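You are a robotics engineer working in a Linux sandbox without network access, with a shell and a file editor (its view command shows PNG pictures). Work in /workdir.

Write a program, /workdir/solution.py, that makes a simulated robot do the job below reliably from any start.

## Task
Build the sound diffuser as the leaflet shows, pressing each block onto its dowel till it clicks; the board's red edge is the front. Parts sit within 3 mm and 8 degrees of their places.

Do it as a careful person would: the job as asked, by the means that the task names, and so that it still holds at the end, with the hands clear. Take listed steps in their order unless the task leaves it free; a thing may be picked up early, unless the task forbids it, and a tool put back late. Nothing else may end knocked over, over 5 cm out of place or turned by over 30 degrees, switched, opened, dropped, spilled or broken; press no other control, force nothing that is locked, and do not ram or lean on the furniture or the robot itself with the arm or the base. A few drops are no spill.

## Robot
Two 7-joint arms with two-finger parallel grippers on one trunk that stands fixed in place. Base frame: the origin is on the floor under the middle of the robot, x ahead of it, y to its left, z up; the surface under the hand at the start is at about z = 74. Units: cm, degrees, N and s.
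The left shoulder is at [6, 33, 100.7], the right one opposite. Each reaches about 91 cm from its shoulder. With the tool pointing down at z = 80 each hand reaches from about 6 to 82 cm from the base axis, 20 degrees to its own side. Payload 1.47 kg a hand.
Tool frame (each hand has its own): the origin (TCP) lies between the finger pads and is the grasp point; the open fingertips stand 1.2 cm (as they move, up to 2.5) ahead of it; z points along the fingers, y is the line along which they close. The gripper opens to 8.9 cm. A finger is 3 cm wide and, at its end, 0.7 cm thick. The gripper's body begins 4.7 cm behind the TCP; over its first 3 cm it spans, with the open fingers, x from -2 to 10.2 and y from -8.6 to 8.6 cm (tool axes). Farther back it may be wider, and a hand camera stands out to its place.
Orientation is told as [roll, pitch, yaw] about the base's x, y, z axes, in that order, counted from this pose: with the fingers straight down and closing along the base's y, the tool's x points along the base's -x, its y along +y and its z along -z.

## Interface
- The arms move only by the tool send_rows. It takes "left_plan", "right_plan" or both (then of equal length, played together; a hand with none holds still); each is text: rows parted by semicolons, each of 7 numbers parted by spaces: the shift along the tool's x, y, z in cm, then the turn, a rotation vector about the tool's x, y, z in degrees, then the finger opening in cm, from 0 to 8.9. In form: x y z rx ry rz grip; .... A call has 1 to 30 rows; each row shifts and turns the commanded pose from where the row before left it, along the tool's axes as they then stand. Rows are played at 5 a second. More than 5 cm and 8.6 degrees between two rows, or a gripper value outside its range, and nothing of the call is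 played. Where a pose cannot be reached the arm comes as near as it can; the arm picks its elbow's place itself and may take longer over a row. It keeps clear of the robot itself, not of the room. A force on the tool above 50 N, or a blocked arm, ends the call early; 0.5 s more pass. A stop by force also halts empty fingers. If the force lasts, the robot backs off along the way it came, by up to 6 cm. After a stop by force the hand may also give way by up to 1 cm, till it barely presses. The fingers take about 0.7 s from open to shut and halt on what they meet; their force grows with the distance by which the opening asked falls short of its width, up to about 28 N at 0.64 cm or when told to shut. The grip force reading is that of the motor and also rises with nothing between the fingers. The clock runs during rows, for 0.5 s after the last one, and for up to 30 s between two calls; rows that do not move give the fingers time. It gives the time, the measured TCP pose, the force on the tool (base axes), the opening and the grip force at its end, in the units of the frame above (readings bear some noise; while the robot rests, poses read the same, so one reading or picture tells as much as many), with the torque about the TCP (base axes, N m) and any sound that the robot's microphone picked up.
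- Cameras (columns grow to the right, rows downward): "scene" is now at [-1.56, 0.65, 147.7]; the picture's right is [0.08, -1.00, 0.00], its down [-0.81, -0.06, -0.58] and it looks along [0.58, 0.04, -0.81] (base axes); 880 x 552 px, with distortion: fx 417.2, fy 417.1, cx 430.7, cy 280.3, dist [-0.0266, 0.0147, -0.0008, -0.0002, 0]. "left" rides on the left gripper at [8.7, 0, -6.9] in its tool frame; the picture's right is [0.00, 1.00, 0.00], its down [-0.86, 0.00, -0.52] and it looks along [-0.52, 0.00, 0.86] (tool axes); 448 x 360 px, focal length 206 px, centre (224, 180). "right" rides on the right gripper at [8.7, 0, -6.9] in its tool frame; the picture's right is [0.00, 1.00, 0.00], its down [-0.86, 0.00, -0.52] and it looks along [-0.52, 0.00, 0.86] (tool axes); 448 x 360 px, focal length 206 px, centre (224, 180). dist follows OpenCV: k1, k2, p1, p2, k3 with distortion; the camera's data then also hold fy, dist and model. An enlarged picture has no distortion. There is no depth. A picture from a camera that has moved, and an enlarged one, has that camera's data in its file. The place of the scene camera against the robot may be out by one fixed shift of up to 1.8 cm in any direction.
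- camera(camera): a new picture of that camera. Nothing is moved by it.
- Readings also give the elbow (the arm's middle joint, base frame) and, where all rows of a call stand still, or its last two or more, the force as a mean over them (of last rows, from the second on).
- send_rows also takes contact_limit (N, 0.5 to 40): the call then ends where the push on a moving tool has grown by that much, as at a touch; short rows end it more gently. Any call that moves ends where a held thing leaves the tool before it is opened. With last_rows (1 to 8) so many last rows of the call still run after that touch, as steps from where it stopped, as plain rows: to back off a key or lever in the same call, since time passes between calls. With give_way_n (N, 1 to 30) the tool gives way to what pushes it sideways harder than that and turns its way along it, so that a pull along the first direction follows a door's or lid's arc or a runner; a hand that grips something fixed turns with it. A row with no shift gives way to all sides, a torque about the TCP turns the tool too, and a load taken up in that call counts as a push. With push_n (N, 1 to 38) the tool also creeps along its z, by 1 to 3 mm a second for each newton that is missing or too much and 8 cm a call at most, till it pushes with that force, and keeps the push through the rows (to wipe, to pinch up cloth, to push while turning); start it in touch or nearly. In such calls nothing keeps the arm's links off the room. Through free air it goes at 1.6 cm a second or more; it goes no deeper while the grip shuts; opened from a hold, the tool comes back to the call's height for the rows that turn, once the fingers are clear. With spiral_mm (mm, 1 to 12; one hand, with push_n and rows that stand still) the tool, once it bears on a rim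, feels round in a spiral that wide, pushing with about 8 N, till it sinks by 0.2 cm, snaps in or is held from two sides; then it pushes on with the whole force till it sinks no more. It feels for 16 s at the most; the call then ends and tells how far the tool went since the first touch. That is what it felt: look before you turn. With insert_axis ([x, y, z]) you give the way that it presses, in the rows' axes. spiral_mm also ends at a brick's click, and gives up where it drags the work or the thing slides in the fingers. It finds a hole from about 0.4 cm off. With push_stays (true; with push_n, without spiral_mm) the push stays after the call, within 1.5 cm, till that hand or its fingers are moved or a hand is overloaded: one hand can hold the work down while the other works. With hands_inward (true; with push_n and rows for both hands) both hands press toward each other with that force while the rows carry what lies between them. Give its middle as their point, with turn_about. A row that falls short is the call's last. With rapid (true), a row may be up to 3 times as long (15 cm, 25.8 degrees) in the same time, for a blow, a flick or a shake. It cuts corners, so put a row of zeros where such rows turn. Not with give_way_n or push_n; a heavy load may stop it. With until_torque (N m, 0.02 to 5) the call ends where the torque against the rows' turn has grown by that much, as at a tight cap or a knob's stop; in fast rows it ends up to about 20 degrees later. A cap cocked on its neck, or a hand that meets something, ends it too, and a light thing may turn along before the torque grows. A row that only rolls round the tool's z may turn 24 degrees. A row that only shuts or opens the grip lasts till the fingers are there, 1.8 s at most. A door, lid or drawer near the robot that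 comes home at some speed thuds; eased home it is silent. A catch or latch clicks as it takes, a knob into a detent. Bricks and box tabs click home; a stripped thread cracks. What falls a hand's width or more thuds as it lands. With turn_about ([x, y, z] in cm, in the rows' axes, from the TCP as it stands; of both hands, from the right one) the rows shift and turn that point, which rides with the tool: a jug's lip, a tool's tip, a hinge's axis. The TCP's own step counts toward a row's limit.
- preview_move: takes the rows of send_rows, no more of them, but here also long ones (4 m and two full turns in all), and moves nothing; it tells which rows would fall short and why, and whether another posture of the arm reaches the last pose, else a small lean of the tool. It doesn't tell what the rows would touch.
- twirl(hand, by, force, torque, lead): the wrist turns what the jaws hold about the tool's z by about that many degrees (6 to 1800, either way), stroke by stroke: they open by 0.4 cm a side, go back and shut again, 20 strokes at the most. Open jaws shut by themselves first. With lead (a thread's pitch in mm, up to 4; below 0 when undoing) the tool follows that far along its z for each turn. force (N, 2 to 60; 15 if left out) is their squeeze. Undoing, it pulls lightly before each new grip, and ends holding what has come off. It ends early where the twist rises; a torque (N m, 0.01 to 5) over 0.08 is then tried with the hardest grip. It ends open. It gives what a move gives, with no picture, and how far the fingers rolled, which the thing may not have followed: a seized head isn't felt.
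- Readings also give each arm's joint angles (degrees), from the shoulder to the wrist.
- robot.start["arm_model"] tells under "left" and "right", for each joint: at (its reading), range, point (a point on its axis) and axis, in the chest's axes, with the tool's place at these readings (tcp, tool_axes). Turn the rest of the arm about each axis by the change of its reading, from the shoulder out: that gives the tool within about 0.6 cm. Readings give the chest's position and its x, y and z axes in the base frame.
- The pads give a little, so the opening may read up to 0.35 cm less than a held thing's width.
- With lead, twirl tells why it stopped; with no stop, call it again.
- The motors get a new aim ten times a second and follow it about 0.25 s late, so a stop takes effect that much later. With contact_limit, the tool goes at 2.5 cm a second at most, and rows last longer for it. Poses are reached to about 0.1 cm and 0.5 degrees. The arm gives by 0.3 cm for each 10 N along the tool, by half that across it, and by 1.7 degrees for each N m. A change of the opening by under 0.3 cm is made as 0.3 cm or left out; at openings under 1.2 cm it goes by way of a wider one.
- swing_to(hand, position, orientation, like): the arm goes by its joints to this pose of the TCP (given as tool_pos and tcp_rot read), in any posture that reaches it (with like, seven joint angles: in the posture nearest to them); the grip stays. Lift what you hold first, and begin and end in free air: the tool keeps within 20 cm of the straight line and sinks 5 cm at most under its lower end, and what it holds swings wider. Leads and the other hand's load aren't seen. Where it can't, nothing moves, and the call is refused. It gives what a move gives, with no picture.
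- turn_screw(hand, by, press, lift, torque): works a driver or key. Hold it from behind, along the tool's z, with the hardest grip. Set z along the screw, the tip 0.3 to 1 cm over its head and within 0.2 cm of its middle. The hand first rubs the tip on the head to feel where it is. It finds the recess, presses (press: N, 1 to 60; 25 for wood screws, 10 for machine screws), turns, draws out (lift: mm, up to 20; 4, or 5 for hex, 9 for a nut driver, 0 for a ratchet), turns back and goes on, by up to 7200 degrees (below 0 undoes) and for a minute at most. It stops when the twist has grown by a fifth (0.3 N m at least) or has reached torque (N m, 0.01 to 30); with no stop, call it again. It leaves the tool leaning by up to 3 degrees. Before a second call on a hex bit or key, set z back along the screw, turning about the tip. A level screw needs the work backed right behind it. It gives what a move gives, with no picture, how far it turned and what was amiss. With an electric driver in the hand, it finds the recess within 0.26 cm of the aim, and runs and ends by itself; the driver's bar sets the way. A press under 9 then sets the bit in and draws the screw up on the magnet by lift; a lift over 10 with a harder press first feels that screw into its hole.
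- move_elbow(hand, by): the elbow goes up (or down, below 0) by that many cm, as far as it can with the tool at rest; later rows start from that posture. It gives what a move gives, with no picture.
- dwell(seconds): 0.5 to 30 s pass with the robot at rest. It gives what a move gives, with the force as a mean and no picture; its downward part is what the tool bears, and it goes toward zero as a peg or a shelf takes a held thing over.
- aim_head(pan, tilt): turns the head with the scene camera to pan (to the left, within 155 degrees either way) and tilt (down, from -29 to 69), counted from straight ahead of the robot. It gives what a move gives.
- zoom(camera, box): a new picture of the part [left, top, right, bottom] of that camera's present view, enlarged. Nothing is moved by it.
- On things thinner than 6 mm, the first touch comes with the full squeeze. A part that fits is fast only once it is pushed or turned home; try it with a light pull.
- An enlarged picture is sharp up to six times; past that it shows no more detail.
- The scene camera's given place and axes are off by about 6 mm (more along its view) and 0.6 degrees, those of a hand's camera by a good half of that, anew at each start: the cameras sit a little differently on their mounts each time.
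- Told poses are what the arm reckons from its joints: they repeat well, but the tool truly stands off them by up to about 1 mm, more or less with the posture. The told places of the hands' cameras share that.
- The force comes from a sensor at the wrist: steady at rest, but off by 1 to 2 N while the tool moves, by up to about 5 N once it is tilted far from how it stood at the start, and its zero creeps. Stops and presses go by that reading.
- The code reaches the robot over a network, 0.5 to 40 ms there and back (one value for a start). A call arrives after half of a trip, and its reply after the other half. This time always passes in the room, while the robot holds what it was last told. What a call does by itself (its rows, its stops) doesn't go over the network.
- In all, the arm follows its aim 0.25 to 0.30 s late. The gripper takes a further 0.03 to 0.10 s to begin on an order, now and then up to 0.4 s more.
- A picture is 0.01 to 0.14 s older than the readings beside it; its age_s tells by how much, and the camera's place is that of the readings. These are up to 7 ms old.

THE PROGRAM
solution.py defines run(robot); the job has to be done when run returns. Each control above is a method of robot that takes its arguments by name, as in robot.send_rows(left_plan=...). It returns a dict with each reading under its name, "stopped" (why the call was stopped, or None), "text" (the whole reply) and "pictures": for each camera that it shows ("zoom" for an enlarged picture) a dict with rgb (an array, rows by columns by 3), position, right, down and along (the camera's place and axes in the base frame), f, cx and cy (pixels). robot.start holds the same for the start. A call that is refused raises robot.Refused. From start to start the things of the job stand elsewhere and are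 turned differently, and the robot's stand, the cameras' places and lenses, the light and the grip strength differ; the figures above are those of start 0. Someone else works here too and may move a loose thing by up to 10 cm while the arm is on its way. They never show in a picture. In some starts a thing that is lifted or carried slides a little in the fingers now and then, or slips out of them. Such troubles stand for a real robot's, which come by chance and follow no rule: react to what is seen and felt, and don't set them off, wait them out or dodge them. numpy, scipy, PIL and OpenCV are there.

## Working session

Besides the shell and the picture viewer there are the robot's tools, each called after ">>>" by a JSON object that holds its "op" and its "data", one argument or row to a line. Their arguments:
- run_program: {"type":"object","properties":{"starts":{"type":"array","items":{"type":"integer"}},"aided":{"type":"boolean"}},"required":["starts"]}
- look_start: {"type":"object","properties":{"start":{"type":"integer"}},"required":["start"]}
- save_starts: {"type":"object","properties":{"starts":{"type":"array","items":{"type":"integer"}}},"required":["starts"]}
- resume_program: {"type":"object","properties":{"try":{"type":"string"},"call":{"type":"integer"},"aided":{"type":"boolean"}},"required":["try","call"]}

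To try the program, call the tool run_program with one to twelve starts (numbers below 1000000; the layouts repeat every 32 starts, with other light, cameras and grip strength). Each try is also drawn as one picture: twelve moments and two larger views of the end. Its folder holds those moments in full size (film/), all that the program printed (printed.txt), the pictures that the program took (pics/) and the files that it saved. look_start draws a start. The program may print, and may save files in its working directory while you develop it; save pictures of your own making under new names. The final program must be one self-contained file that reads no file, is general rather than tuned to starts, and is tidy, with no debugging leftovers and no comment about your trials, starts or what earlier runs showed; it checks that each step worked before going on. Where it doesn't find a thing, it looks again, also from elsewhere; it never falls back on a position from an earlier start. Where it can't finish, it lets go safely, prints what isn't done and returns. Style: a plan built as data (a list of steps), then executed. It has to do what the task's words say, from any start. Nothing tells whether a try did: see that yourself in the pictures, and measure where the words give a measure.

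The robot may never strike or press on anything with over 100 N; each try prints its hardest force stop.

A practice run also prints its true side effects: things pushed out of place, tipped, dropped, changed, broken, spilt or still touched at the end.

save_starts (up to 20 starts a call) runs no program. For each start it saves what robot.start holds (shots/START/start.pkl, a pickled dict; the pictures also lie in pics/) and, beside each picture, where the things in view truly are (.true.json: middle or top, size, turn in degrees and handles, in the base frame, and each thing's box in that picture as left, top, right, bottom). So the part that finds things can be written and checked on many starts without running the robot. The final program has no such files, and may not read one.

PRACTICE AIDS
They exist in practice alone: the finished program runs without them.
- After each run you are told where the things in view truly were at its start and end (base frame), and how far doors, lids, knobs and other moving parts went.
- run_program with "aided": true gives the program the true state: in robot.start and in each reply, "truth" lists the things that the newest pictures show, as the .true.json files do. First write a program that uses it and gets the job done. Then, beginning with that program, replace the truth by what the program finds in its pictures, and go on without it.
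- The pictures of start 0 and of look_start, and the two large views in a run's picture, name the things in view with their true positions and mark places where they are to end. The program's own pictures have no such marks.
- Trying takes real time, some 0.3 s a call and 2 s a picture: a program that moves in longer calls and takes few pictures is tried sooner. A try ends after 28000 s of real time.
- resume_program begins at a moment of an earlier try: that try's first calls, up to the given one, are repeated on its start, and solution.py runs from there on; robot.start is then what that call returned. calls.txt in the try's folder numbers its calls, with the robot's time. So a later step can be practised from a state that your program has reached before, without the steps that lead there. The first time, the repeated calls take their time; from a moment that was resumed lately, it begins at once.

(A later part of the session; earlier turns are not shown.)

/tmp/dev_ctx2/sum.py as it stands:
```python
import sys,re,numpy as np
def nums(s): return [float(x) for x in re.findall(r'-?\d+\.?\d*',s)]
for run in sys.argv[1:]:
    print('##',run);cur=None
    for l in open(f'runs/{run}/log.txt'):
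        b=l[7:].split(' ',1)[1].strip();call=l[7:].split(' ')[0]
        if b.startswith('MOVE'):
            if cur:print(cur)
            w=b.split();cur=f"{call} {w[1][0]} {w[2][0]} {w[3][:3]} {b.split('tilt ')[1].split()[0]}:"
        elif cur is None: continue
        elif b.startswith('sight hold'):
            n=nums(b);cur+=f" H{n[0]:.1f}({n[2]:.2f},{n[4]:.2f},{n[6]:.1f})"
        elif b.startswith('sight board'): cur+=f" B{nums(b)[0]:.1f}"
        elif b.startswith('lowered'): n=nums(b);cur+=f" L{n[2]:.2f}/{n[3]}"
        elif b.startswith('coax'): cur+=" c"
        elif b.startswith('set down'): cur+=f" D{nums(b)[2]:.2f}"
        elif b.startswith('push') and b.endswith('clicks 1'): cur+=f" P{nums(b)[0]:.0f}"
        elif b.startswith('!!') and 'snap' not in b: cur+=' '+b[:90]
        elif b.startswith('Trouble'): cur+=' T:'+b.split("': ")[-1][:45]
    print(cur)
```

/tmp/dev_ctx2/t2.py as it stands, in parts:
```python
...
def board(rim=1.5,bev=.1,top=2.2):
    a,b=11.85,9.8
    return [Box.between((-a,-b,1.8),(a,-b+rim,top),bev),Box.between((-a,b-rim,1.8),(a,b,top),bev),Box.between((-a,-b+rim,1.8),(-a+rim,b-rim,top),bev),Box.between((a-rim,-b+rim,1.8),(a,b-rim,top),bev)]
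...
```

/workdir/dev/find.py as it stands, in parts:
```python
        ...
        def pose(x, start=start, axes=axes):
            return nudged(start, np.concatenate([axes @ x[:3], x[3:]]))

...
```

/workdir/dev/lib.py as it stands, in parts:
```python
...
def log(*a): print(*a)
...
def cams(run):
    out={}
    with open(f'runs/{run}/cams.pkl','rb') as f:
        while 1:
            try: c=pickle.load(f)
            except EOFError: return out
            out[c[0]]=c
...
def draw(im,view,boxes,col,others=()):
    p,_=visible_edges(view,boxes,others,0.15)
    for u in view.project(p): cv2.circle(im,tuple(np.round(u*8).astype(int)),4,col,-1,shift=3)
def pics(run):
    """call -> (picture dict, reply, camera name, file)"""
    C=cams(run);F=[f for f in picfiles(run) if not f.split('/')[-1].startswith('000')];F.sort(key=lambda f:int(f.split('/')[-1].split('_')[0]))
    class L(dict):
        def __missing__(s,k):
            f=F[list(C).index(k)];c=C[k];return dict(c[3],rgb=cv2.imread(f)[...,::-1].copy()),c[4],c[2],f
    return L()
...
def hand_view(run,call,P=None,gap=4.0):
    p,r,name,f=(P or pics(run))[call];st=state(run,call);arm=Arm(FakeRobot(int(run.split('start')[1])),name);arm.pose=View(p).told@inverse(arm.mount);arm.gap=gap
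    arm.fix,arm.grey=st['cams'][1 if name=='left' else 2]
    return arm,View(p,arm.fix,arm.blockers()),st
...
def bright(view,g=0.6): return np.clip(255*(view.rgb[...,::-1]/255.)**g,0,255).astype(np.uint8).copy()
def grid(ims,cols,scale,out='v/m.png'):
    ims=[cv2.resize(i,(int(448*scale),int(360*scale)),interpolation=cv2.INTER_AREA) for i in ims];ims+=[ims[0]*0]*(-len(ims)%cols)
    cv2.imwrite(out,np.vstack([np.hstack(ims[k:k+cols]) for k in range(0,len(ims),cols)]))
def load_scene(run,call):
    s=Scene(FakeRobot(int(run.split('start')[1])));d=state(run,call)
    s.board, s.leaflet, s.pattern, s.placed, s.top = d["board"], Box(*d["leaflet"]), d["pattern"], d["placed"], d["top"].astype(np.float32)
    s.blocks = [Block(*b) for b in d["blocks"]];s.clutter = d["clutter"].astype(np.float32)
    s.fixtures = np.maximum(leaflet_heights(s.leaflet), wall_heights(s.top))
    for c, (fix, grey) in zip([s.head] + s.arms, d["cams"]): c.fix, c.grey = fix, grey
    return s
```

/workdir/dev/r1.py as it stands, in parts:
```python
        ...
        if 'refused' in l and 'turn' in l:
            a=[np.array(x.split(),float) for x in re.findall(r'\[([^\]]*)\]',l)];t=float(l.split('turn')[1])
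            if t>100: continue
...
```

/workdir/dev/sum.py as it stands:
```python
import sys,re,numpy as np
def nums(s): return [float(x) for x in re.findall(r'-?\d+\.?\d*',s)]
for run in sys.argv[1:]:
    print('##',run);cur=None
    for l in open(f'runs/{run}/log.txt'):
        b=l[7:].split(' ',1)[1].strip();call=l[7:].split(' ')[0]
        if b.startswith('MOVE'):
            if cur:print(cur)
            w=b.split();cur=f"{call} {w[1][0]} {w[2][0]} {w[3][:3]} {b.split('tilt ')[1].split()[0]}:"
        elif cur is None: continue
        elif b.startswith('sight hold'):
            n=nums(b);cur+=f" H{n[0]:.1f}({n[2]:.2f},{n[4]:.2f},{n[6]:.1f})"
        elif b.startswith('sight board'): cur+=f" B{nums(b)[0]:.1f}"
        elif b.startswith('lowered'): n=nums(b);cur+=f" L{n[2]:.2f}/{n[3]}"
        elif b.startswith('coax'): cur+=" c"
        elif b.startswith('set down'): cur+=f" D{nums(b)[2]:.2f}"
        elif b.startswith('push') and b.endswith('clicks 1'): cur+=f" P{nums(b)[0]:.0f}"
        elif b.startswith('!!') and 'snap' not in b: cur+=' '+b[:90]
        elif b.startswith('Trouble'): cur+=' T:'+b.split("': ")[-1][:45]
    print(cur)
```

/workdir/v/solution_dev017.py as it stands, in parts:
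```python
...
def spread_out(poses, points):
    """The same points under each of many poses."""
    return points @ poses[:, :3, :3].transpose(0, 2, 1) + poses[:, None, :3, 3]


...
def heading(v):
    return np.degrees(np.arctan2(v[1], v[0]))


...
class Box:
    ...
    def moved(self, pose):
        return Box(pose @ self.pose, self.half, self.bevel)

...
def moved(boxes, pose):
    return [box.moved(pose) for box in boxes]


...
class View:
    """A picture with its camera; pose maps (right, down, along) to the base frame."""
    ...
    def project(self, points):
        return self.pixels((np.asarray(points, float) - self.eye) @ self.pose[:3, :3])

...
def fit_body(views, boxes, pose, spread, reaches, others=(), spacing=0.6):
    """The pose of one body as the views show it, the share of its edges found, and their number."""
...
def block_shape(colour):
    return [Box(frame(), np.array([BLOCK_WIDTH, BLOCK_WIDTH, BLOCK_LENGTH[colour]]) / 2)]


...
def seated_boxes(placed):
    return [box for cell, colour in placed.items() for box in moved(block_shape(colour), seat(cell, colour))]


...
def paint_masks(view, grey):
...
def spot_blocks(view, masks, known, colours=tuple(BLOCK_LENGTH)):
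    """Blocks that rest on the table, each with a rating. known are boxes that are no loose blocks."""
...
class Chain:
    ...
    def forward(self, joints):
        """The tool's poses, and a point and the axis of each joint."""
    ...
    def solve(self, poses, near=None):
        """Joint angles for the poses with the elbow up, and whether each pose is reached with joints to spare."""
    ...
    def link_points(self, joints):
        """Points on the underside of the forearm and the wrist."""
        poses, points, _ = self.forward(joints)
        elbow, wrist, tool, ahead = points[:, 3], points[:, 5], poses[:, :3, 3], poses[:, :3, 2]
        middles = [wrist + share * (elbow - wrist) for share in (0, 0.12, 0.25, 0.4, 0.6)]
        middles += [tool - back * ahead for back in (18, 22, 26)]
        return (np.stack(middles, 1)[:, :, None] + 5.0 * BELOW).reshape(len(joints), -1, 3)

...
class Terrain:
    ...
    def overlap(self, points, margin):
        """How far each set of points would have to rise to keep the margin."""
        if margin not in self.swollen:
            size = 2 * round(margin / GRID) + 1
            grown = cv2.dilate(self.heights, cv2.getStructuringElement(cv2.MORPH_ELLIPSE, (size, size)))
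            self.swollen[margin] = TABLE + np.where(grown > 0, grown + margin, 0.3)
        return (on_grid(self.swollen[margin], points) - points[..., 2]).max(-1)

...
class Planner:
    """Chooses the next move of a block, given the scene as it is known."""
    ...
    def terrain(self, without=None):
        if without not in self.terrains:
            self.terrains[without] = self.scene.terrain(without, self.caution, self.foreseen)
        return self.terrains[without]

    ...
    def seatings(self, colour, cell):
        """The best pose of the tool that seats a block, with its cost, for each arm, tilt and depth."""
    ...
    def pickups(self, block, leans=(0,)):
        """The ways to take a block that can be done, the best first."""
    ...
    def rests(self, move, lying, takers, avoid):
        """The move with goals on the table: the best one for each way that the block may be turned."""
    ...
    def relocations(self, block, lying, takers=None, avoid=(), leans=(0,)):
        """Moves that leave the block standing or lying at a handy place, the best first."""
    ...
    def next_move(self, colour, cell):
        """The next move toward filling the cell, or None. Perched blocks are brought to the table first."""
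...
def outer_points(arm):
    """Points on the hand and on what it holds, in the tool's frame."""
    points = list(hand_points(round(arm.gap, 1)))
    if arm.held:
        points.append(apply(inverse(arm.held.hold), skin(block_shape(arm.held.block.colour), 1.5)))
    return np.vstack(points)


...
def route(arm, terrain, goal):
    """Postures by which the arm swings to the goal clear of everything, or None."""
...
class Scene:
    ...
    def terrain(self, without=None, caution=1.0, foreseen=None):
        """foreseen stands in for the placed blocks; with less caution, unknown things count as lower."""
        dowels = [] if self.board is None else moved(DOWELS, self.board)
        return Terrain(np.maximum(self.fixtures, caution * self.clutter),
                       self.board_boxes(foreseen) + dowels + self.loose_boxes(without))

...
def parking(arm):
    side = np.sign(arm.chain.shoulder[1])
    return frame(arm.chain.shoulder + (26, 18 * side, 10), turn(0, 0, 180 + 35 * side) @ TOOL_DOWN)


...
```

```bash
cd /workdir; ls runs/018_start3 runs/018_start3/film runs/018_start3/pics; python dev/sum.py 017_start3; grep -A22 "column 1, row 3" runs/017_start3/log.txt | cut -c1-200 | tail -24
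```

```text
runs/018_start3:
calls.txt
film
film.png
printed.txt
solution.py

runs/018_start3/film:
00_0s.png
01_25s.png
02_54s.png
03_81s.png
04_104s.png
05_132s.png
06_165s.png
07_212s.png
08_262s.png
09_325s.png
10_404s.png
11_482s.png
## 017_start3
#82 l c ins 12/12: H0.8(-0.24,0.24,-0.1) B0.8 H0.8(-0.03,0.06,0.1) B0.8 L0.73/1.2 c L-0.02/1.2 P20
#123 l c ins 12/12: T:the fingers missed the cream block.
#135 l c ins 12/12: H0.9(-0.23,0.15,-0.5) B0.8 H0.9(-0.02,0.06,-0.3) B0.8 L0.05/1.2 P20
#175 l c ins 0/-0: H0.9(-0.10,0.24,-0.2) B0.8 H0.9(-0.05,0.04,-0.4) B0.9 L0.07/2.5 P10
#207 l c ins 0/0: H0.9(-0.20,0.22,1.3) B0.8 H0.9(-0.00,0.02,0.3) B0.8 L1.05/1.2 c c L0.18/1.2 P10
#242 l c ins 0/0: H0.9(-0.12,0.21,1.0) B0.8 H0.9(-0.02,0.04,0.1) B0.8 L0.94/1.2 c L0.12/1.2 P20
#286 r o sta 60/-30: H0.9(-0.26,0.09,-0.5) D-0.10
#305 r o ins 24/24: H0.9(-0.09,0.21,-0.2) B0.7 H1.0(-0.10,0.08,0.9) B0.7 L0.92/2.5 c L0.08/2.5 P10
#339 r o sta -15/75: H1.0(-0.20,0.11,0.3) D0.12
#357 l o ins 0/-0: H0.9(-0.24,0.23,0.3) B0.8 H1.0(-0.04,0.09,0.7) B0.8 L0.86/2.5 c L-0.00/2.5 P10
#394 r o sta -30/60: H1.0(-0.10,0.19,0.1) D-0.15
#412 r o ins -12/-12: T:the right arm has no free way. T:the right arm has no free way. T:the right arm has no free way. T:the right arm has no free way. T:the right arm has no free way. T:the right arm has no free way. T:the right arm has no free way. T:the right arm has no free way. T:the right arm has no free way. T:the right arm has no free way. T:the right arm has no free way.
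 375.4 #334 == press a orange block on in column 1, row 3 from the front
 375.4 #334 checkpoint 6
 380.2 #339   track board share 0.85 moved [0.17 0.75]
 380.2 #339   survey {'c': 0, 'o': 3, 't': 5, 'b': 5} missing []
 380.2 #339 MOVE right orange stand from [ 56.94 -19.23  76.  ] to [37.5 -4.  76.5] tilt -15/75 cost 4.1 open 5.7 cert 1.0
 386.0 #342   sight block share 1.00 n 40 moved [-0.15 -0.19 -0.03] 0.2
 386.0 #342    hole orange end 1 contrast 0.8 w 3
 403.1 #352   sight hold share 0.97 n 74 moved [-0.2  -0.06  0.11] [-0.02  0.29 -0.02] paint 0.74
 406.9 #355   set down at [ 0.01 -0.02  0.12] F [ 0.5 -0.7  1.3]
 409.1 #357 MOVE left orange insert from [37.5 -4.  76.5] to [69.55 13.29 78.  ] tilt 0/-0 cost 1.3 open 5.7 cert 4.0
 420.1 #363   sight block share 1.00 n 40 moved [-0.02 -0.07 -0.02] 0.0
 420.1 #363    hole orange end 1 contrast 0.8 w 3
 434.7 #374   sight hold share 0.87 n 66 moved [-0.24  0.01  0.23] [ 0.01  0.27 -0.  ] paint 0.97
 434.7 #374   sight board share 0.79 n 307 moved [ 0.07 -0.17  0.08] 0.77
 437.8 #379   sight hold share 0.97 n 74 moved [-0.04  0.01  0.09] [ 0.    0.69 -0.  ] paint 0.96
 437.8 #379   sight board share 0.77 n 275 moved [-0.03  0.06  0.04] 0.06
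 442.9 #382    lowered to [-0.07 -0.    0.86] entry 2.5 F [-0.1  0.1  0. ] T [-0.03  0.04  0.  ] stopped in row 15 (left hand): the force on the to
 445.3 #383    coax r 0.06 at [-0.12 -0.    0.42] F [-0.9  0.7 -0.7]
 447.2 #384    lowered to [-0.02  0.01 -0.  ] entry 2.5 F [-0.1  0.6  0.7] T [-0.05  0.01 -0.01] stopped in row 5 (left hand): the force on the too
 448.4 #385    push 6 at [-0.02  0.   -0.03] z 80.40 F [ 0.5 -0.1  5.8] clicks 0
 449.4 #386    !! ['heard: snap'] None
 449.4 #386    push 10 at [-0.05  0.02 -0.13] z 80.27 F [-2.7  0.9 10.2] clicks 1
 452.3 #389 == press a orange block on in column 2, row 2 from the frontls: cannot access 'runs/018_start3/pics': No such file or directory
```

View /workdir/runs/018_start3/film.png

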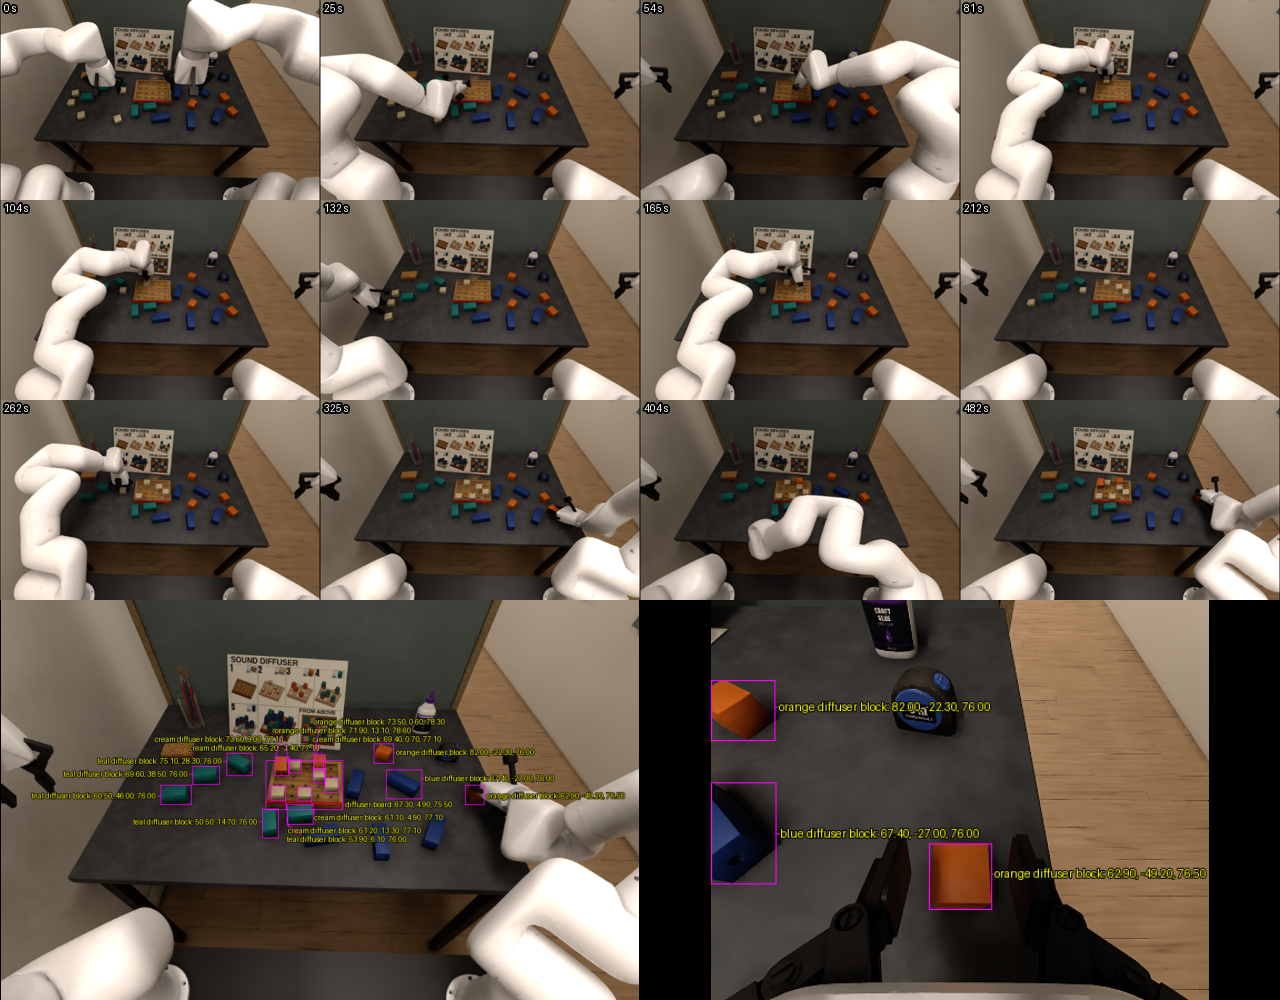

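```bash
cd /workdir; cat > dev/r3.py <<'EOF'
exec(open('dev/lib.py').read())
run='017_start3';C=cams(run);P=pics(run)
ks=[k for k in C if C[k][2]=='scene' and k>385]
print(ks)
s=load_scene(run,400)
ims=[]
for k in ks[1:3]:
    v=View(P[k][0],s.head.fix);im=bright(v);draw(im,v,moved(seated_boxes(s.placed),s.board),(0,255,0))
    c=v.project(s.board[:3,3]).astype(int);x0=max(c[0]-140,0);y0=max(c[1]-130,0);ims.append(cv2.resize(im[y0:y0+225,x0:x0+280],(896,720)))
cv2.imwrite('v/m.png',ims[0])
EOF
python dev/r3.py
```

```text
[392, 393, 394]
```

View /workdir/v/m.png

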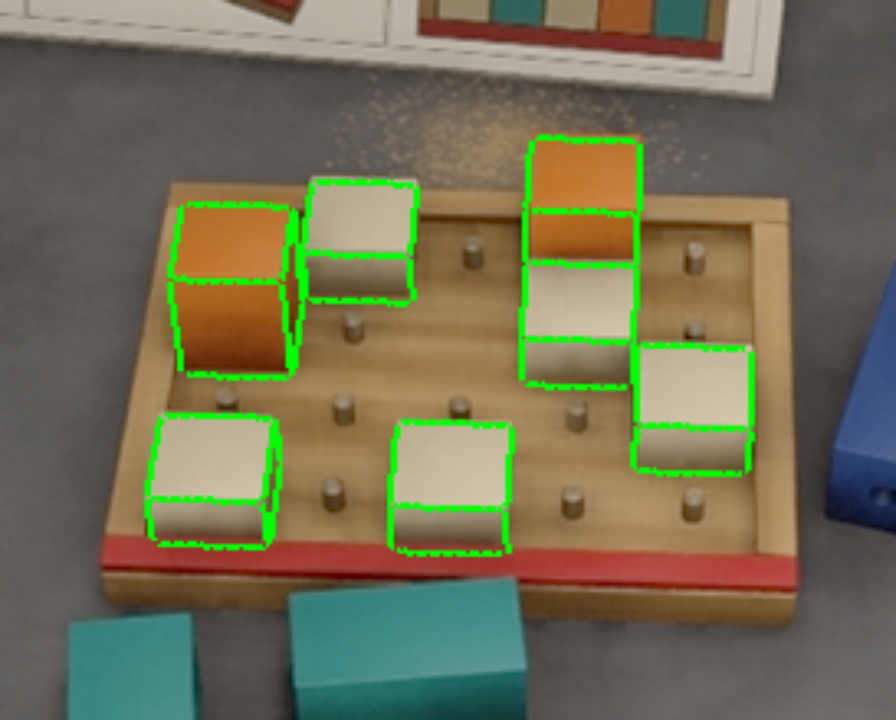

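```bash
cd /workdir; cat > dev/r2.py <<'EOF'
exec(open('dev/lib.py').read())
s=load_scene('017_start3',407);arm=s.arms[1]
arm.joints=np.array([-46.9, 36.6, 19.9, 136.8, -27.2, -47.2, -7.7]);arm.pose=arm.aim=arm.chain.forward(arm.joints[None])[0][0];arm.gap=5.5
T=s.terrain();goal=parking(arm)
print(route(arm,T,goal))
(end,),_=arm.chain.solve(goal[None]);print(end)
path=np.linspace(arm.joints,end,12);P=arm.chain.forward(path)[0]
print(P[:,:3,3]);print(T.overlap(spread_out(P,outer_points(arm)),1.0),T.overlap(arm.chain.link_points(path),1.0))
EOF
python dev/r2.py
```

```text
[array([  4.13, -35.67, -26.18, 121.68, -14.91,  91.07,  17.07])]
[-34.69 -30.65   0.   122.24   0.    88.41   0.31]
[[ 61.33 -49.06  83.39]
 [ 61.35 -51.99  83.8 ]
 [ 60.67 -54.96  84.97]
 [ 59.3  -57.65  86.85]
 [ 57.29 -59.81  89.32]
 [ 54.72 -61.22  92.21]
 [ 51.67 -61.76  95.34]
 [ 48.24 -61.34  98.58]
 [ 44.52 -59.97 101.8 ]
 [ 40.57 -57.71 104.91]
 [ 36.4  -54.68 107.89]
 [ 32.   -51.01 110.69]]
[ -6.71  -6.78  -7.7   -9.42 -11.8  126.5  123.95 120.05 -24.55 -27.87 -31.1  -34.22] [ -9.87 -13.5  -17.46 -21.37 -24.82 -28.5  -32.28 -36.07 -39.77 -43.27 -46.49 -49.39]
```

```bash
cd /workdir; sed -n 592,620p runs/017_start11/log.txt | cut -c1-200; cat > dev/r4.py <<'EOF'
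exec(open('dev/lib.py').read())
for call in (1300,1356):
    s=load_scene('017_start11',call);print(s.board[:3,3],heading(s.board[:3,0]),[(b.colour,b.centre,b.pose[:3,2],b.failures) for b in s.blocks])
    for c in (1,0.4,0):
        p=Planner(s,c or 0.01);S=p.seatings('blue',(0,1));print(c,{(a.name,t,d):round(v[0],2) for (a,t,d),v in S.items()})
        m=p.next_move('blue',(0,1));print(m and (m.arm.name,m.cell,m.goal[:3,3]))
T=s.terrain();im=cv2.applyColorMap((T.heights*12).clip(0,255).astype(np.uint8),cv2.COLORMAP_TURBO)[150:650,80:420]
cv2.imwrite('v/m.png',cv2.resize(im.transpose(1,0,2)[::-1,::-1],None,fx=2,fy=2,interpolation=0))
EOF
python dev/r4.py
```

```text
1639.7 #1303    tips at [ 0.05 -0.05  0.39]
1641.0 #1304    push 12 at [-0.03  0.03 -0.03] z 88.66 F [-0.7  0.2 11.6] clicks 0
1642.2 #1305    !! ['heard: snap'] None
1642.2 #1305    push 16 at [-0.07  0.02 -0.11] z 88.55 F [-1.   0.8 15. ] clicks 1
1644.1 #1307 == press a blue block on in column 1, row 2 from the front
1644.1 #1307 checkpoint 18
1647.9 #1312   track board share 0.77 moved [0.06 0.14]
1647.9 #1312   survey {'c': 0, 'o': 0, 't': 0, 'b': 1} missing []
1647.9 #1312 MOVE right blue stand from [ 69.17 -11.55  76.  ] to [49.5 -7.  79. ] tilt 45/-45 cost 2.3 open 5.7 cert 3.0
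1653.2 #1315   sight block share 0.86 n 38 moved [ 0.05  0.06 -0.01] 0.3
1666.5 #1323   sight hold share 0.94 n 60 moved [-1.   -0.    1.07] [ 0.02 -0.54 -0.02] paint 0.97
1670.9 #1326   set down at [ 0.    0.04 -0.02] F [0.9 0.  0.4]
1673.2 #1328 MOVE left blue insert from [49.5 -7.  79. ] to [67.7  17.5  80.63] tilt 0/-0 cost 1.8 open 5.7 cert 3.0
1684.3 #1334   sight block share 0.62 n 35 moved [ 0.05 -0.07 -0.01] 1.9
1684.3 #1334 Trouble with 'press a blue block on in column 1, row 2 from the front': the blue block is not where it was.
1690.9 #1337 checkpoint 18
1690.9 #1340   track board share 0.77 moved [0.06 0.13]
1690.9 #1340   survey {'c': 0, 'o': 0, 't': 0, 'b': 0} missing ['blue']
1705.4 #1348   stray? blue at [50.57 -7.34 78.  ] views 3 middle [49.07 -7.34 79.75]
1705.4 #1348   stray blue share 0.86 cover 0.92 n 185 at [49.4  -7.1  78.95] axis [0.   0.01 1.  ]
1705.4 #1348    hole blue end 1 contrast 28.0 w 1
1705.4 #1348    hole blue end -1 contrast 9.6 w 1
1705.4 #1348    hole blue end -1 contrast 19.1 w 1
1705.4 #1348 Trouble with 'press a blue block on in column 1, row 2 from the front': no blue block can be brought to its dowel.
1714.3 #1351 checkpoint 18
1714.3 #1354   track board share 0.78 moved [0.06 0.14]
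1714.3 #1354   survey {'c': 0, 'o': 0, 't': 0, 'b': 1} missing []
1714.3 #1355    hole blue end -1 contrast 19.6 w 1
1714.3 #1355 Trouble with 'press a blue block on in column 1, row 2 from the front': no blue block can be brought to its dowel.
[70.23  9.28 73.93] -86.85112402882315 [('blue', array([ 68.78, -29.36,  76.  ]), array([0.99, 0.13, 0.  ]), 0), ('blue', array([ 69.16, -11.53,  76.  ]), array([-0.25, -0.97, -0.  ]), 0)]
1 {('left', 0, 2.9): np.float64(1.5), ('left', 0, 2.0): np.float64(1.65), ('left', 0, 1.5): np.float64(1.7), ('left', 12, 2.0): np.float64(2.26), ('left', 12, 1.5): np.float64(2.36), ('left', -12, 2.0): np.float64(2.26), ('left', -12, 1.5): np.float64(2.36)}
('right', None, array([49.5, -1. , 79. ]))
0.4 {('left', 0, 2.9): np.float64(1.5), ('left', 0, 2.0): np.float64(1.65), ('left', 0, 1.5): np.float64(1.7), ('left', 12, 2.0): np.float64(2.26), ('left', 12, 1.5): np.float64(2.36), ('left', -12, 2.0): np.float64(2.26), ('left', -12, 1.5): np.float64(2.36), ('left', 24, 2.0): np.float64(3.3), ('left', 24, 1.5): np.float64(3.43), ('left', -24, 2.0): np.float64(3.3), ('left', -24, 1.5): np.float64(3.43), ('left', 35, 1.5): np.float64(2.87), ('left', -35, 1.5): np.float64(2.87), ('left', 45, 1.5): np.float64(2.8), ('left', -45, 1.5): np.float64(2.8), ('right', 35, 1.5): np.float64(3.6), ('right', -35, 1.5): np.float64(3.6), ('right', 45, 1.5): np.float64(2.8), ('right', -45, 1.5): np.float64(2.8)}
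('right', None, array([ 66., -31.,  79.]))
0 {('left', 0, 2.9): np.float64(1.5), ('left', 0, 2.0): np.float64(1.65), ('left', 0, 1.5): np.float64(1.7), ('left', 12, 2.0): np.float64(2.26), ('left', 12, 1.5): np.float64(2.36), ('left', -12, 2.0): np.float64(2.26), ('left', -12, 1.5): np.float64(2.36), ('left', 24, 2.0): np.float64(3.3), ('left', 24, 1.5): np.float64(3.43), ('left', -24, 2.0): np.float64(3.3), ('left', -24, 1.5): np.float64(3.43), ('left', 35, 1.5): np.float64(2.87), ('left', -35, 1.5): np.float64(2.87), ('left', 45, 1.5): np.float64(2.8), ('left', -45, 1.5): np.float64(2.8), ('right', 35, 1.5): np.float64(3.6), ('right', -35, 1.5): np.float64(3.6), ('right', 45, 1.5): np.float64(2.8), ('right', -45, 1.5): np.float64(2.8)}
('right', None, array([ 66., -31.,  79.]))
[70.16  9.4  73.85] -87.07920049097697 [('blue', array([49.53, -7.09, 78.95]), array([-0.  , -0.01, -1.  ]), 1)]
1 {('left', 0, 2.9): np.float64(1.5), ('left', 0, 2.0): np.float64(1.25), ('left', 0, 1.5): np.float64(1.3), ('left', 12, 2.9): np.float64(1.6), ('left', 12, 2.0): np.float64(1.75), ('left', 12, 1.5): np.float64(2.1), ('left', -12, 2.9): np.float64(1.6), ('left', -12, 2.0): np.float64(1.75), ('left', -12, 1.5): np.float64(2.1)}
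None
0.4 {('left', 0, 2.9): np.float64(1.5), ('left', 0, 2.0): np.float64(1.25), ('left', 0, 1.5): np.float64(1.3), ('left', 12, 2.9): np.float64(1.6), ('left', 12, 2.0): np.float64(1.75), ('left', 12, 1.5): np.float64(2.1), ('left', -12, 2.9): np.float64(1.6), ('left', -12, 2.0): np.float64(1.75), ('left', -12, 1.5): np.float64(2.1), ('left', 24, 2.0): np.float64(3.24), ('left', 24, 1.5): np.float64(3.36), ('left', -24, 2.0): np.float64(3.24), ('left', -24, 1.5): np.float64(3.36), ('left', 35, 1.5): np.float64(2.87), ('left', -35, 1.5): np.float64(2.87), ('left', 45, 1.5): np.float64(2.8), ('left', -45, 1.5): np.float64(2.8), ('right', 35, 1.5): np.float64(3.63), ('right', -35, 1.5): np.float64(3.63), ('right', 45, 1.5): np.float64(2.8), ('right', -45, 1.5): np.float64(2.8)}
None
0 {('left', 0, 2.9): np.float64(1.5), ('left', 0, 2.0): np.float64(1.25), ('left', 0, 1.5): np.float64(1.3), ('left', 12, 2.9): np.float64(1.6), ('left', 12, 2.0): np.float64(1.75), ('left', 12, 1.5): np.float64(2.1), ('left', -12, 2.9): np.float64(1.6), ('left', -12, 2.0): np.float64(1.75), ('left', -12, 1.5): np.float64(2.1), ('left', 24, 2.0): np.float64(3.24), ('left', 24, 1.5): np.float64(3.36), ('left', -24, 2.0): np.float64(3.24), ('left', -24, 1.5): np.float64(3.36), ('left', 35, 1.5): np.float64(2.87), ('left', -35, 1.5): np.float64(2.87), ('left', 45, 1.5): np.float64(2.8), ('left', -45, 1.5): np.float64(2.8), ('right', 35, 1.5): np.float64(3.63), ('right', -35, 1.5): np.float64(3.63), ('right', 45, 1.5): np.float64(2.8), ('right', -45, 1.5): np.float64(2.8)}
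None
```

View /workdir/v/m.png

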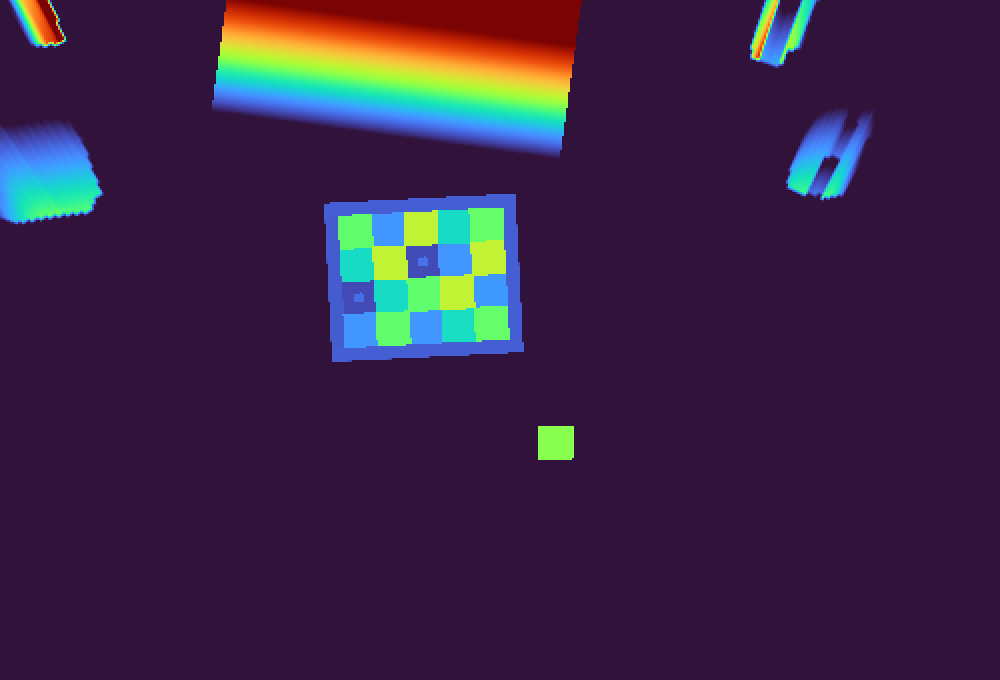

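```bash
cd /workdir; grep -n "hole blue" runs/017_start11/log.txt | cut -c1-120; grep -h "other end" runs/017*/log.txt -B4 | cut -c1-150; cat > dev/r4.py <<'EOF'
exec(open('dev/lib.py').read())
s=load_scene('017_start11',1356);p=Planner(s,1);b=s.blocks[0]
P=p.pickups(b);print(len(P),[(m.arm.name[0],round(np.degrees(np.arccos(-(b.pose@m.hold)[2,2]))),round(m.cost,1)) for m in P[:60]])
print([len(p.rests(m,True,[m.arm],())) for m in P[:60]])
L=p.relocations(b,True);print(len(L))
EOF
python dev/r4.py
```

```text
22:  65.4 #66    hole blue end -1 contrast 8.9 w 1
23:  65.4 #68    hole blue end 1 contrast 11.5 w 1
24:  65.4 #69    hole blue end -1 contrast 0.8 w 1
25:  65.4 #70    hole blue end 1 contrast 4.0 w 1
493:1291.7 #1043    hole blue end -1 contrast 0.7 w 3
496:1298.6 #1047    hole blue end 1 contrast 0.7 w 3
501:1329.8 #1066    hole blue end 1 contrast 0.9 w 3
528:1413.2 #1132    hole blue end 1 contrast 1.1 w 3
545:1455.8 #1168    hole blue end 1 contrast 0.8 w 3
550:1487.4 #1187    hole blue end 1 contrast 1.1 w 3
562:1525.6 #1217    hole blue end 1 contrast 0.4 w 3
579:1571.3 #1255    hole blue end 1 contrast 1.0 w 3
584:1601.5 #1275    hole blue end 1 contrast 0.5 w 3
612:1705.4 #1348    hole blue end 1 contrast 28.0 w 1
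613:1705.4 #1348    hole blue end -1 contrast 9.6 w 1
614:1705.4 #1348    hole blue end -1 contrast 19.1 w 1
619:1714.3 #1355    hole blue end -1 contrast 19.6 w 1
 899.1 #759   survey {'c': 0, 'o': 0, 't': 1, 'b': 5} missing []
 899.1 #759 MOVE right teal lay from [ 45.19 -20.31  76.  ] to [ 49.5 -41.5  76. ] tilt 0/0 cost 1.4 open 5.7 cert 1.0
 905.6 #762   sight block share 1.00 n 48 moved [ 0.04 -0.08 -0.03] 0.0
 905.6 #762    hole teal end -1 contrast 0.9 w 3
 905.6 #762 Trouble with 'press a teal block on in column 5, row 1 from the front': the teal block's hole is at its other end.
--
 985.3 #824   survey {'c': 0, 'o': 0, 't': 0, 'b': 5} missing []
 985.3 #824 MOVE right blue stand from [ 40.27 -30.76  76.  ] to [ 51. -31.  79.] tilt -30/60 cost 2.6 open 5.7 cert 0.0
 988.9 #827   sight block share 0.88 n 49 moved [-0.12 -0.17 -0.04] 0.0
 988.9 #827    hole blue end 1 contrast 6.5 w 3
 988.9 #827 Trouble with 'press a blue block on in column 1, row 2 from the front': the blue block's hole is at its other end.
--
1103.6 #898    hole blue end -1 contrast 1.8 w 3
1103.6 #898 MOVE right blue stand from [ 45.1  -27.49  76.  ] to [45.   0.5 79. ] tilt -15/75 cost 3.1 open 5.7 cert 0.0
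1110.0 #901   sight block share 0.95 n 53 moved [-0.59  0.47 -0.04] 1.7
1110.0 #901    hole blue end 1 contrast 4.5 w 3
1110.0 #901 Trouble with 'press a blue block on in column 5, row 3 from the front': the blue block's hole is at its other end.
124 [('l', 14, np.float64(0.6)), ('l', 16, np.float64(0.7)), ('r', 1, np.float64(0.7)), ('r', 1, np.float64(0.8)), ('l', 15, np.float64(0.8)), ('r', 29, np.float64(0.8)), ('r', 15, np.float64(0.8)), ('r', 30, np.float64(0.8)), ('r', 14, np.float64(0.8)), ('l', 31, np.float64(0.9)), ('r', 1, np.float64(0.9)), ('l', 1, np.float64(0.9)), ('r', 15, np.float64(0.9)), ('l', 15, np.float64(0.9)), ('l', 1, np.float64(0.9)), ('r', 14, np.float64(1.0)), ('r', 15, np.float64(1.0)), ('l', 61, np.float64(1.0)), ('r', 1, np.float64(1.0)), ('r', 59, np.float64(1.1)), ('l', 30, np.float64(1.1)), ('l', 1, np.float64(1.1)), ('r', 46, np.float64(1.1)), ('l', 30, np.float64(1.1)), ('r', 59, np.float64(1.1)), ('r', 31, np.float64(1.1)), ('l', 1, np.float64(1.1)), ('l', 15, np.float64(1.1)), ('r', 29, np.float64(1.1)), ('l', 31, np.float64(1.1)), ('r', 31, np.float64(1.1)), ('l', 45, np.float64(1.2)), ('l', 14, np.float64(1.2)), ('r', 61, np.float64(1.2)), ('r', 45, np.float64(1.2)), ('l', 16, np.float64(1.2)), ('r', 16, np.float64(1.2)), ('r', 16, np.float64(1.2)), ('r', 45, np.float64(1.2)), ('r', 30, np.float64(1.2)), ('l', 29, np.float64(1.2)), ('r', 30, np.float64(1.3)), ('r', 61, np.float64(1.3)), ('l', 60, np.float64(1.3)), ('l', 15, np.float64(1.3)), ('r', 60, np.float64(1.3)), ('r', 1, np.float64(1.3)), ('l', 46, np.float64(1.3)), ('l', 15, np.float64(1.3)), ('r', 1, np.float64(1.4)), ('r', 15, np.float64(1.4)), ('r', 45, np.float64(1.4)), ('r', 46, np.float64(1.4)), ('r', 14, np.float64(1.4)), ('r', 44, np.float64(1.4)), ('r', 44, np.float64(1.4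)), ('l', 14, np.float64(1.4)), ('l', 15, np.float64(1.4)), ('r', 60, np.float64(1.4)), ('l', 1, np.float64(1.4))]
[0, 0, 0, 0, 0, 0, 0, 0, 0, 0, 0, 0, 0, 0, 0, 0, 0, 0, 0, 0, 0, 0, 0, 0, 0, 0, 0, 0, 0, 0, 0, 0, 0, 0, 0, 0, 0, 0, 0, 0, 0, 0, 0, 0, 0, 0, 0, 0, 0, 0, 0, 0, 0, 0, 0, 0, 0, 0, 0, 0]
0
```

```bash
cd /workdir; cat > dev/r5.py <<'EOF'
exec(open('dev/lib.py').read())
ims=[]
for run,call in (('017_start11',1043),('017_start11',1315),('017_start11',1334),('017_start25',898),('017_start16',827)):
    try: p=pics(run)[call][0]
    except Exception as e: continue
    v=View(p);im=bright(v,0.45);cv2.putText(im,f"{run[9:]} {call}",(5,25),0,0.9,(255,255,255),2);ims.append(im)
grid(ims,3,1.3)
EOF
python dev/r5.py; grep -l "898    hole blue end -1 contrast 1.8" runs/017*/log.txt; sed -n 488,497p runs/017_start11/log.txt | cut -c1-160
```

```text
runs/017_start29/log.txt
1281.5 #1034    push 20 at [-0.05 -0.01 -0.07] z 85.80 F [ 0.6 -0.5 17.7] clicks 1
1283.6 #1036 == press a blue block on in column 3, row 4 from the front
1283.6 #1036 checkpoint 14
1286.6 #1040   track board share 0.73 moved [0.12 0.13]
1286.6 #1040   survey {'c': 0, 'o': 0, 't': 0, 'b': 5} missing []
1291.7 #1043    hole blue end -1 contrast 0.7 w 3
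1291.7 #1043 MOVE right blue stand from [44.6  -3.81 76.  ] to [43.5  0.5 79. ] tilt -30/60 cost 2.4 open 5.7 cert 1.0
1298.6 #1047   sight block share 1.00 n 56 moved [-0.09  0.15 -0.06] 0.0
1298.6 #1047    hole blue end 1 contrast 0.7 w 3
1314.0 #1056   sight hold share 1.00 n 82 moved [0.04 0.11 0.13] [ 0.09 -0.01  0.17] paint 0.89
```

View /workdir/v/m.png

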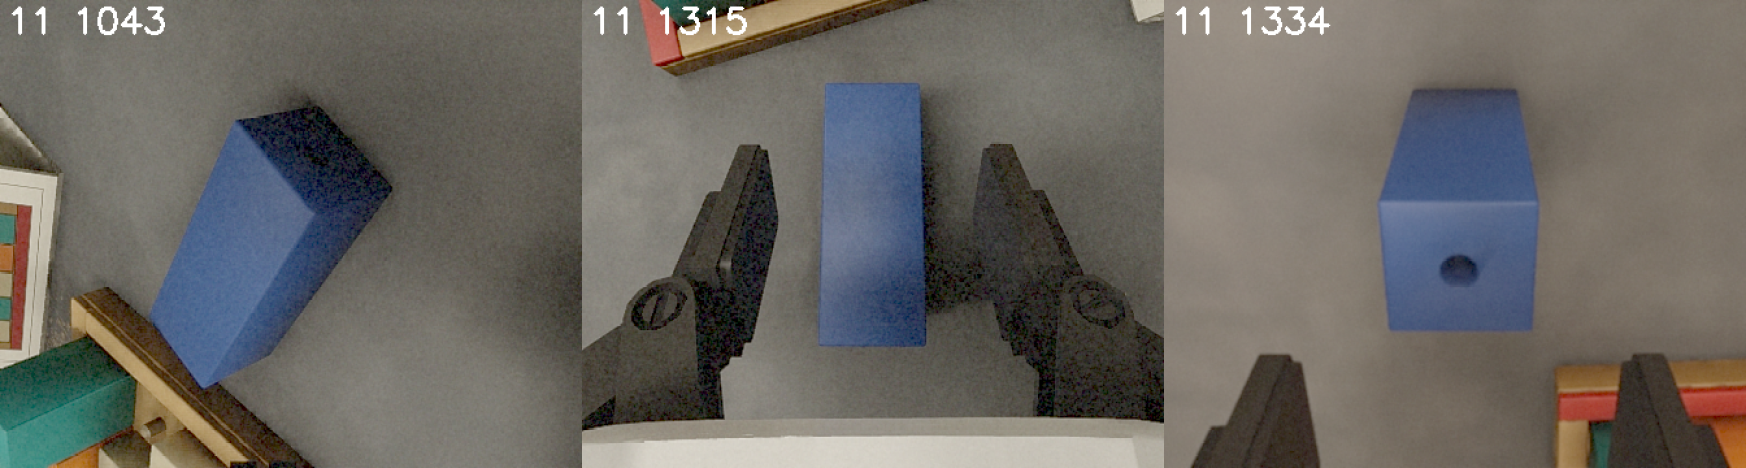

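```bash
cd /workdir; cat > dev/r6.py <<'EOF'
exec(open('dev/lib.py').read())
import re
ims=[];cases=[]
for f in sorted(glob.glob('runs/017*/log.txt')):
    run=f.split('/')[1];L=open(f).readlines()
    for i,l in enumerate(L):
        if 'MOVE' in l: mv=l
        if 'sight block' in l:
            sh=float(l.split('share ')[1].split()[0]);cases.append(sh)
            if sh<0.72:
                call=int(l.split('#')[1].split()[0]);print(run[9:],l.strip()[8:],mv.split('MOVE')[1][:50])
                arm,v,st=hand_view(run,call,gap=5.7);im=bright(v,0.45)
                c=np.array(re.findall(r'\[([^\]]*)\]',mv)[0].split(),float);col=mv.split('MOVE')[1].split()[1]
                found=spot_blocks(v,paint_masks(v,arm.grey),[],[col])
                for r,b in found:
                    if np.linalg.norm(b.centre-c)<3:
                        p,s2,n=fit_body([v],block_shape(col),b.pose,(1,1,0.1,0.3,0.3,8),(1.0,0.6,0.35,0.2,0.12));print('    spotted',b.centre-c,'refit %.2f'%s2,n,p[:3,3]-c)
                        draw(im,v,moved(block_shape(col),p),(0,255,0))
                cv2.putText(im,f"{run[9:]} {call} {sh}",(5,25),0,0.9,(255,255,255),2);ims.append(im)
print(np.percentile(cases,[1,5,10,25,50]))
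grid(ims,4,1.0)
EOF
python dev/r6.py
```

```text
11 90   sight block share 0.71 n 34 moved [ 0.06  0.35 -0.02] 0.8  left teal stand from [50.94 23.55 76.  ] to [49.5
    spotted [0.08 0.33 0.  ] refit 0.65 31 [ 0.06  0.35 -0.02]
11 985   sight block share 0.67 n 32 moved [ 0.01 -0.06 -0.01] 0.7  left teal insert from [58.5  62.   77.75] to [63.
    spotted [ 0.01 -0.05  0.  ] refit 0.67 32 [ 0.01 -0.06 -0.01]
11 1334   sight block share 0.62 n 35 moved [ 0.05 -0.07 -0.01] 1.9  left blue insert from [49.5 -7.  79. ] to [67.7  
    spotted [ 0.03 -0.08  0.  ] refit 0.66 37 [ 0.04 -0.07 -0.01]
16 32   sight block share 0.45 n 14 moved [0.18 0.45 0.  ] 0.6  right orange insert from [ 56.21 -31.55  76.5 ] t
    spotted [0.18 0.35 0.  ] refit 0.50 20 [ 0.16  0.34 -0.  ]
2 79   sight block share 0.70 n 28 moved [-0.17 -0.34 -0.01] 0.6  right orange stand from [ 51.59 -30.18  76.  ] to
2 47   sight block share 0.65 n 31 moved [-0.06  0.15 -0.02] 0.3  right teal stand from [45.93 11.69 76.  ] to [46.
    spotted [0.09 0.19 0.  ] refit 0.67 32 [-0.05  0.15 -0.02]
2 70   sight block share 0.50 n 24 moved [-0.05  0.18 -0.01] 0.9  left teal stand from [49.95 26.05 76.  ] to [51. 
    spotted [-0.33  0.06  0.  ] refit 0.50 24 [-0.06  0.18 -0.01]
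2 52   sight block share 0.54 n 26 moved [ 0.07  0.28 -0.01] 1.5  left teal stand from [71.58 49.26 76.  ] to [64.5
    spotted [0.08 0.26 0.  ] refit 0.54 26 [ 0.07  0.29 -0.01]
2 93   sight block share 0.70 n 32 moved [-0.17 -0.16 -0.01] 0.2  left teal insert from [46.5  11.   77.75] to [73.
    spotted [-0.19 -0.14  0.  ] refit 0.70 32 [-0.17 -0.16 -0.01]
2 822   sight block share 0.56 n 27 moved [ 0.03  0.04 -0.01] 0.0  left teal lay from [75.79 33.75 76.  ] to [66.  3
    spotted [0.03 0.03 0.  ] refit 0.67 32 [ 0.03  0.02 -0.01]
2 857   sight block share 0.69 n 33 moved [ 0.06  0.01 -0.01] 0.1  left teal lay from [75.69 25.29 76.  ] to [64.5 2
    spotted [0.11 0.02 0.  ] refit 0.71 34 [ 0.06  0.01 -0.01]
2 908   sight block share 0.58 n 28 moved [-0.15 -0.22 -0.01] 0.7  left teal insert from [63.   39.5  77.75] to [61.
    spotted [-0.18 -0.23  0.  ] refit 0.54 26 [-0.18 -0.23 -0.01]
2 980   sight block share 0.71 n 34 moved [ 0.08  0.27 -0.01] 0.9  left teal insert from [66.   30.5  77.75] to [61.
    spotted [0.08 0.28 0.  ] refit 0.75 36 [ 0.08  0.27 -0.01]
2 1183   sight block share 0.64 n 28 moved [-0.33 -0.05 -0.01] 0.1  left blue insert from [ 45.  -11.5  79. ] to [69.
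    spotted [-0.32 -0.02  0.  ] refit 0.64 28 [-0.33 -0.05 -0.01]
2 1220   sight block share 0.64 n 28 moved [-0.34 -0.29 -0.  ] 1.3  left blue insert from [46.5  2.  79. ] to [69.44 
    spotted [-0.34 -0.3   0.  ] refit 0.65 28 [-0.33 -0.29 -0.  ]
20 30   sight block share 0.56 n 18 moved [-0.43 -0.29  0.  ] 1.1  right cream insert from [41.2  29.49 75.25] to [6
20 04   sight block share 0.50 n 16 moved [-0.45 -0.11 -0.  ] 0.5  right cream insert from [48.64 15.61 75.25] to [6
20 97   sight block share 0.50 n 16 moved [-0.54  0.02  0.  ] 0.5  right cream insert from [48.72 15.6  75.25] to [6
20 61   sight block share 0.50 n 16 moved [-0.53  0.05  0.  ] 0.6  right cream insert from [48.75 15.53 75.25] to [6
25 55   sight block share 0.71 n 34 moved [-0.08 -0.   -0.01] 1.1  left teal insert from [57.   26.   77.75] to [59.
    spotted [-0.07  0.    0.  ] refit 0.71 34 [-0.08 -0.   -0.01]
25 873   sight block share 0.70 n 39 moved [-0.13 -0.23 -0.02] 0.6  right blue stand from [ 37.74 -28.96  76.  ] to [
26 22   sight block share 0.58 n 28 moved [ 0.06  0.06 -0.01] 1.1  left teal stand from [51.63 25.28 76.  ] to [51. 
    spotted [0.06 0.04 0.  ] refit 0.56 27 [ 0.07  0.06 -0.01]
26 11   sight block share 0.66 n 23 moved [-0.28  0.02 -0.  ] 0.0  left teal insert from [52.5  -1.   77.75] to [79.
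    spotted [-0.29  0.02  0.  ] refit 0.66 23 [-0.29  0.03 -0.  ]
26 28   sight block share 0.69 n 33 moved [-0.05 -0.13 -0.01] 0.9  left teal stand from [71.27 19.7  76.  ] to [66. 
    spotted [-0.07 -0.1   0.  ] refit 0.69 33 [-0.06 -0.12 -0.01]
26 63   sight block share 0.52 n 25 moved [ 0.04 -0.18 -0.01] 0.8  right teal insert from [55.5  23.   77.75] to [67
    spotted [-0.   -0.18  0.  ] refit 0.52 25 [ 0.04 -0.19 -0.01]
26 821   sight block share 0.65 n 31 moved [ 0.05 -0.3  -0.01] 0.5  left teal insert from [64.5  42.5  77.75] to [67.
    spotted [-0.01 -0.3   0.  ] refit 0.65 31 [ 0.04 -0.31 -0.01]
26 944   sight block share 0.64 n 36 moved [ 0.03 -0.16 -0.01] 0.7  right blue stand from [ 70.37 -47.33  76.  ] to [
    spotted [ 0.03 -0.09  0.  ] refit 0.64 36 [ 0.03 -0.16 -0.01]
29 1097   sight block share 0.71 n 40 moved [-0.33 -0.17 -0.  ] 1.8  right blue insert from [ 66.  -35.5  79. ] to [64
    spotted [-0.28 -0.24  0.  ] refit 0.70 39 [-0.33 -0.17 -0.  ]
6    sight block share 0.33 n 8 moved [-0.04 -0.05  0.  ] 0.1  right cream insert from [52.13  5.11 75.25] to [7
    spotted [-1.47  0.02  0.  ] refit 1.00 24 [-1.47  0.03  0.01]
6 6   sight block share 0.33 n 8 moved [-0.16  0.61  0.  ] 0.5  right cream insert from [53.33 25.54 75.25] to [7
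    spotted [-1.58  0.23  0.  ] refit 1.00 28 [-1.59  0.23  0.  ]
6 26   sight block share 0.42 n 10 moved [-0.78 -0.53  0.  ] 1.1  right cream insert from [70.93  8.15 75.25] to [7
    spotted [-1.45  0.1   0.  ] refit 1.00 24 [-1.47  0.09  0.  ]
6 45   sight block share 0.33 n 8 moved [-0.16 -0.47 -0.  ] 1.0  left cream insert from [70.31 36.55 75.25] to [79
    spotted [-1.55 -0.01  0.  ] refit 1.00 24 [-1.55 -0.01 -0.01]
6 63   sight block share 0.33 n 8 moved [-0.04  0.26 -0.  ] 0.6  left cream insert from [61.26 22.82 75.25] to [79
    spotted [-1.63  0.    0.  ] refit 1.00 24 [-1.63  0.01 -0.  ]
[0.37 0.64 0.73 0.88 1.  ]
```

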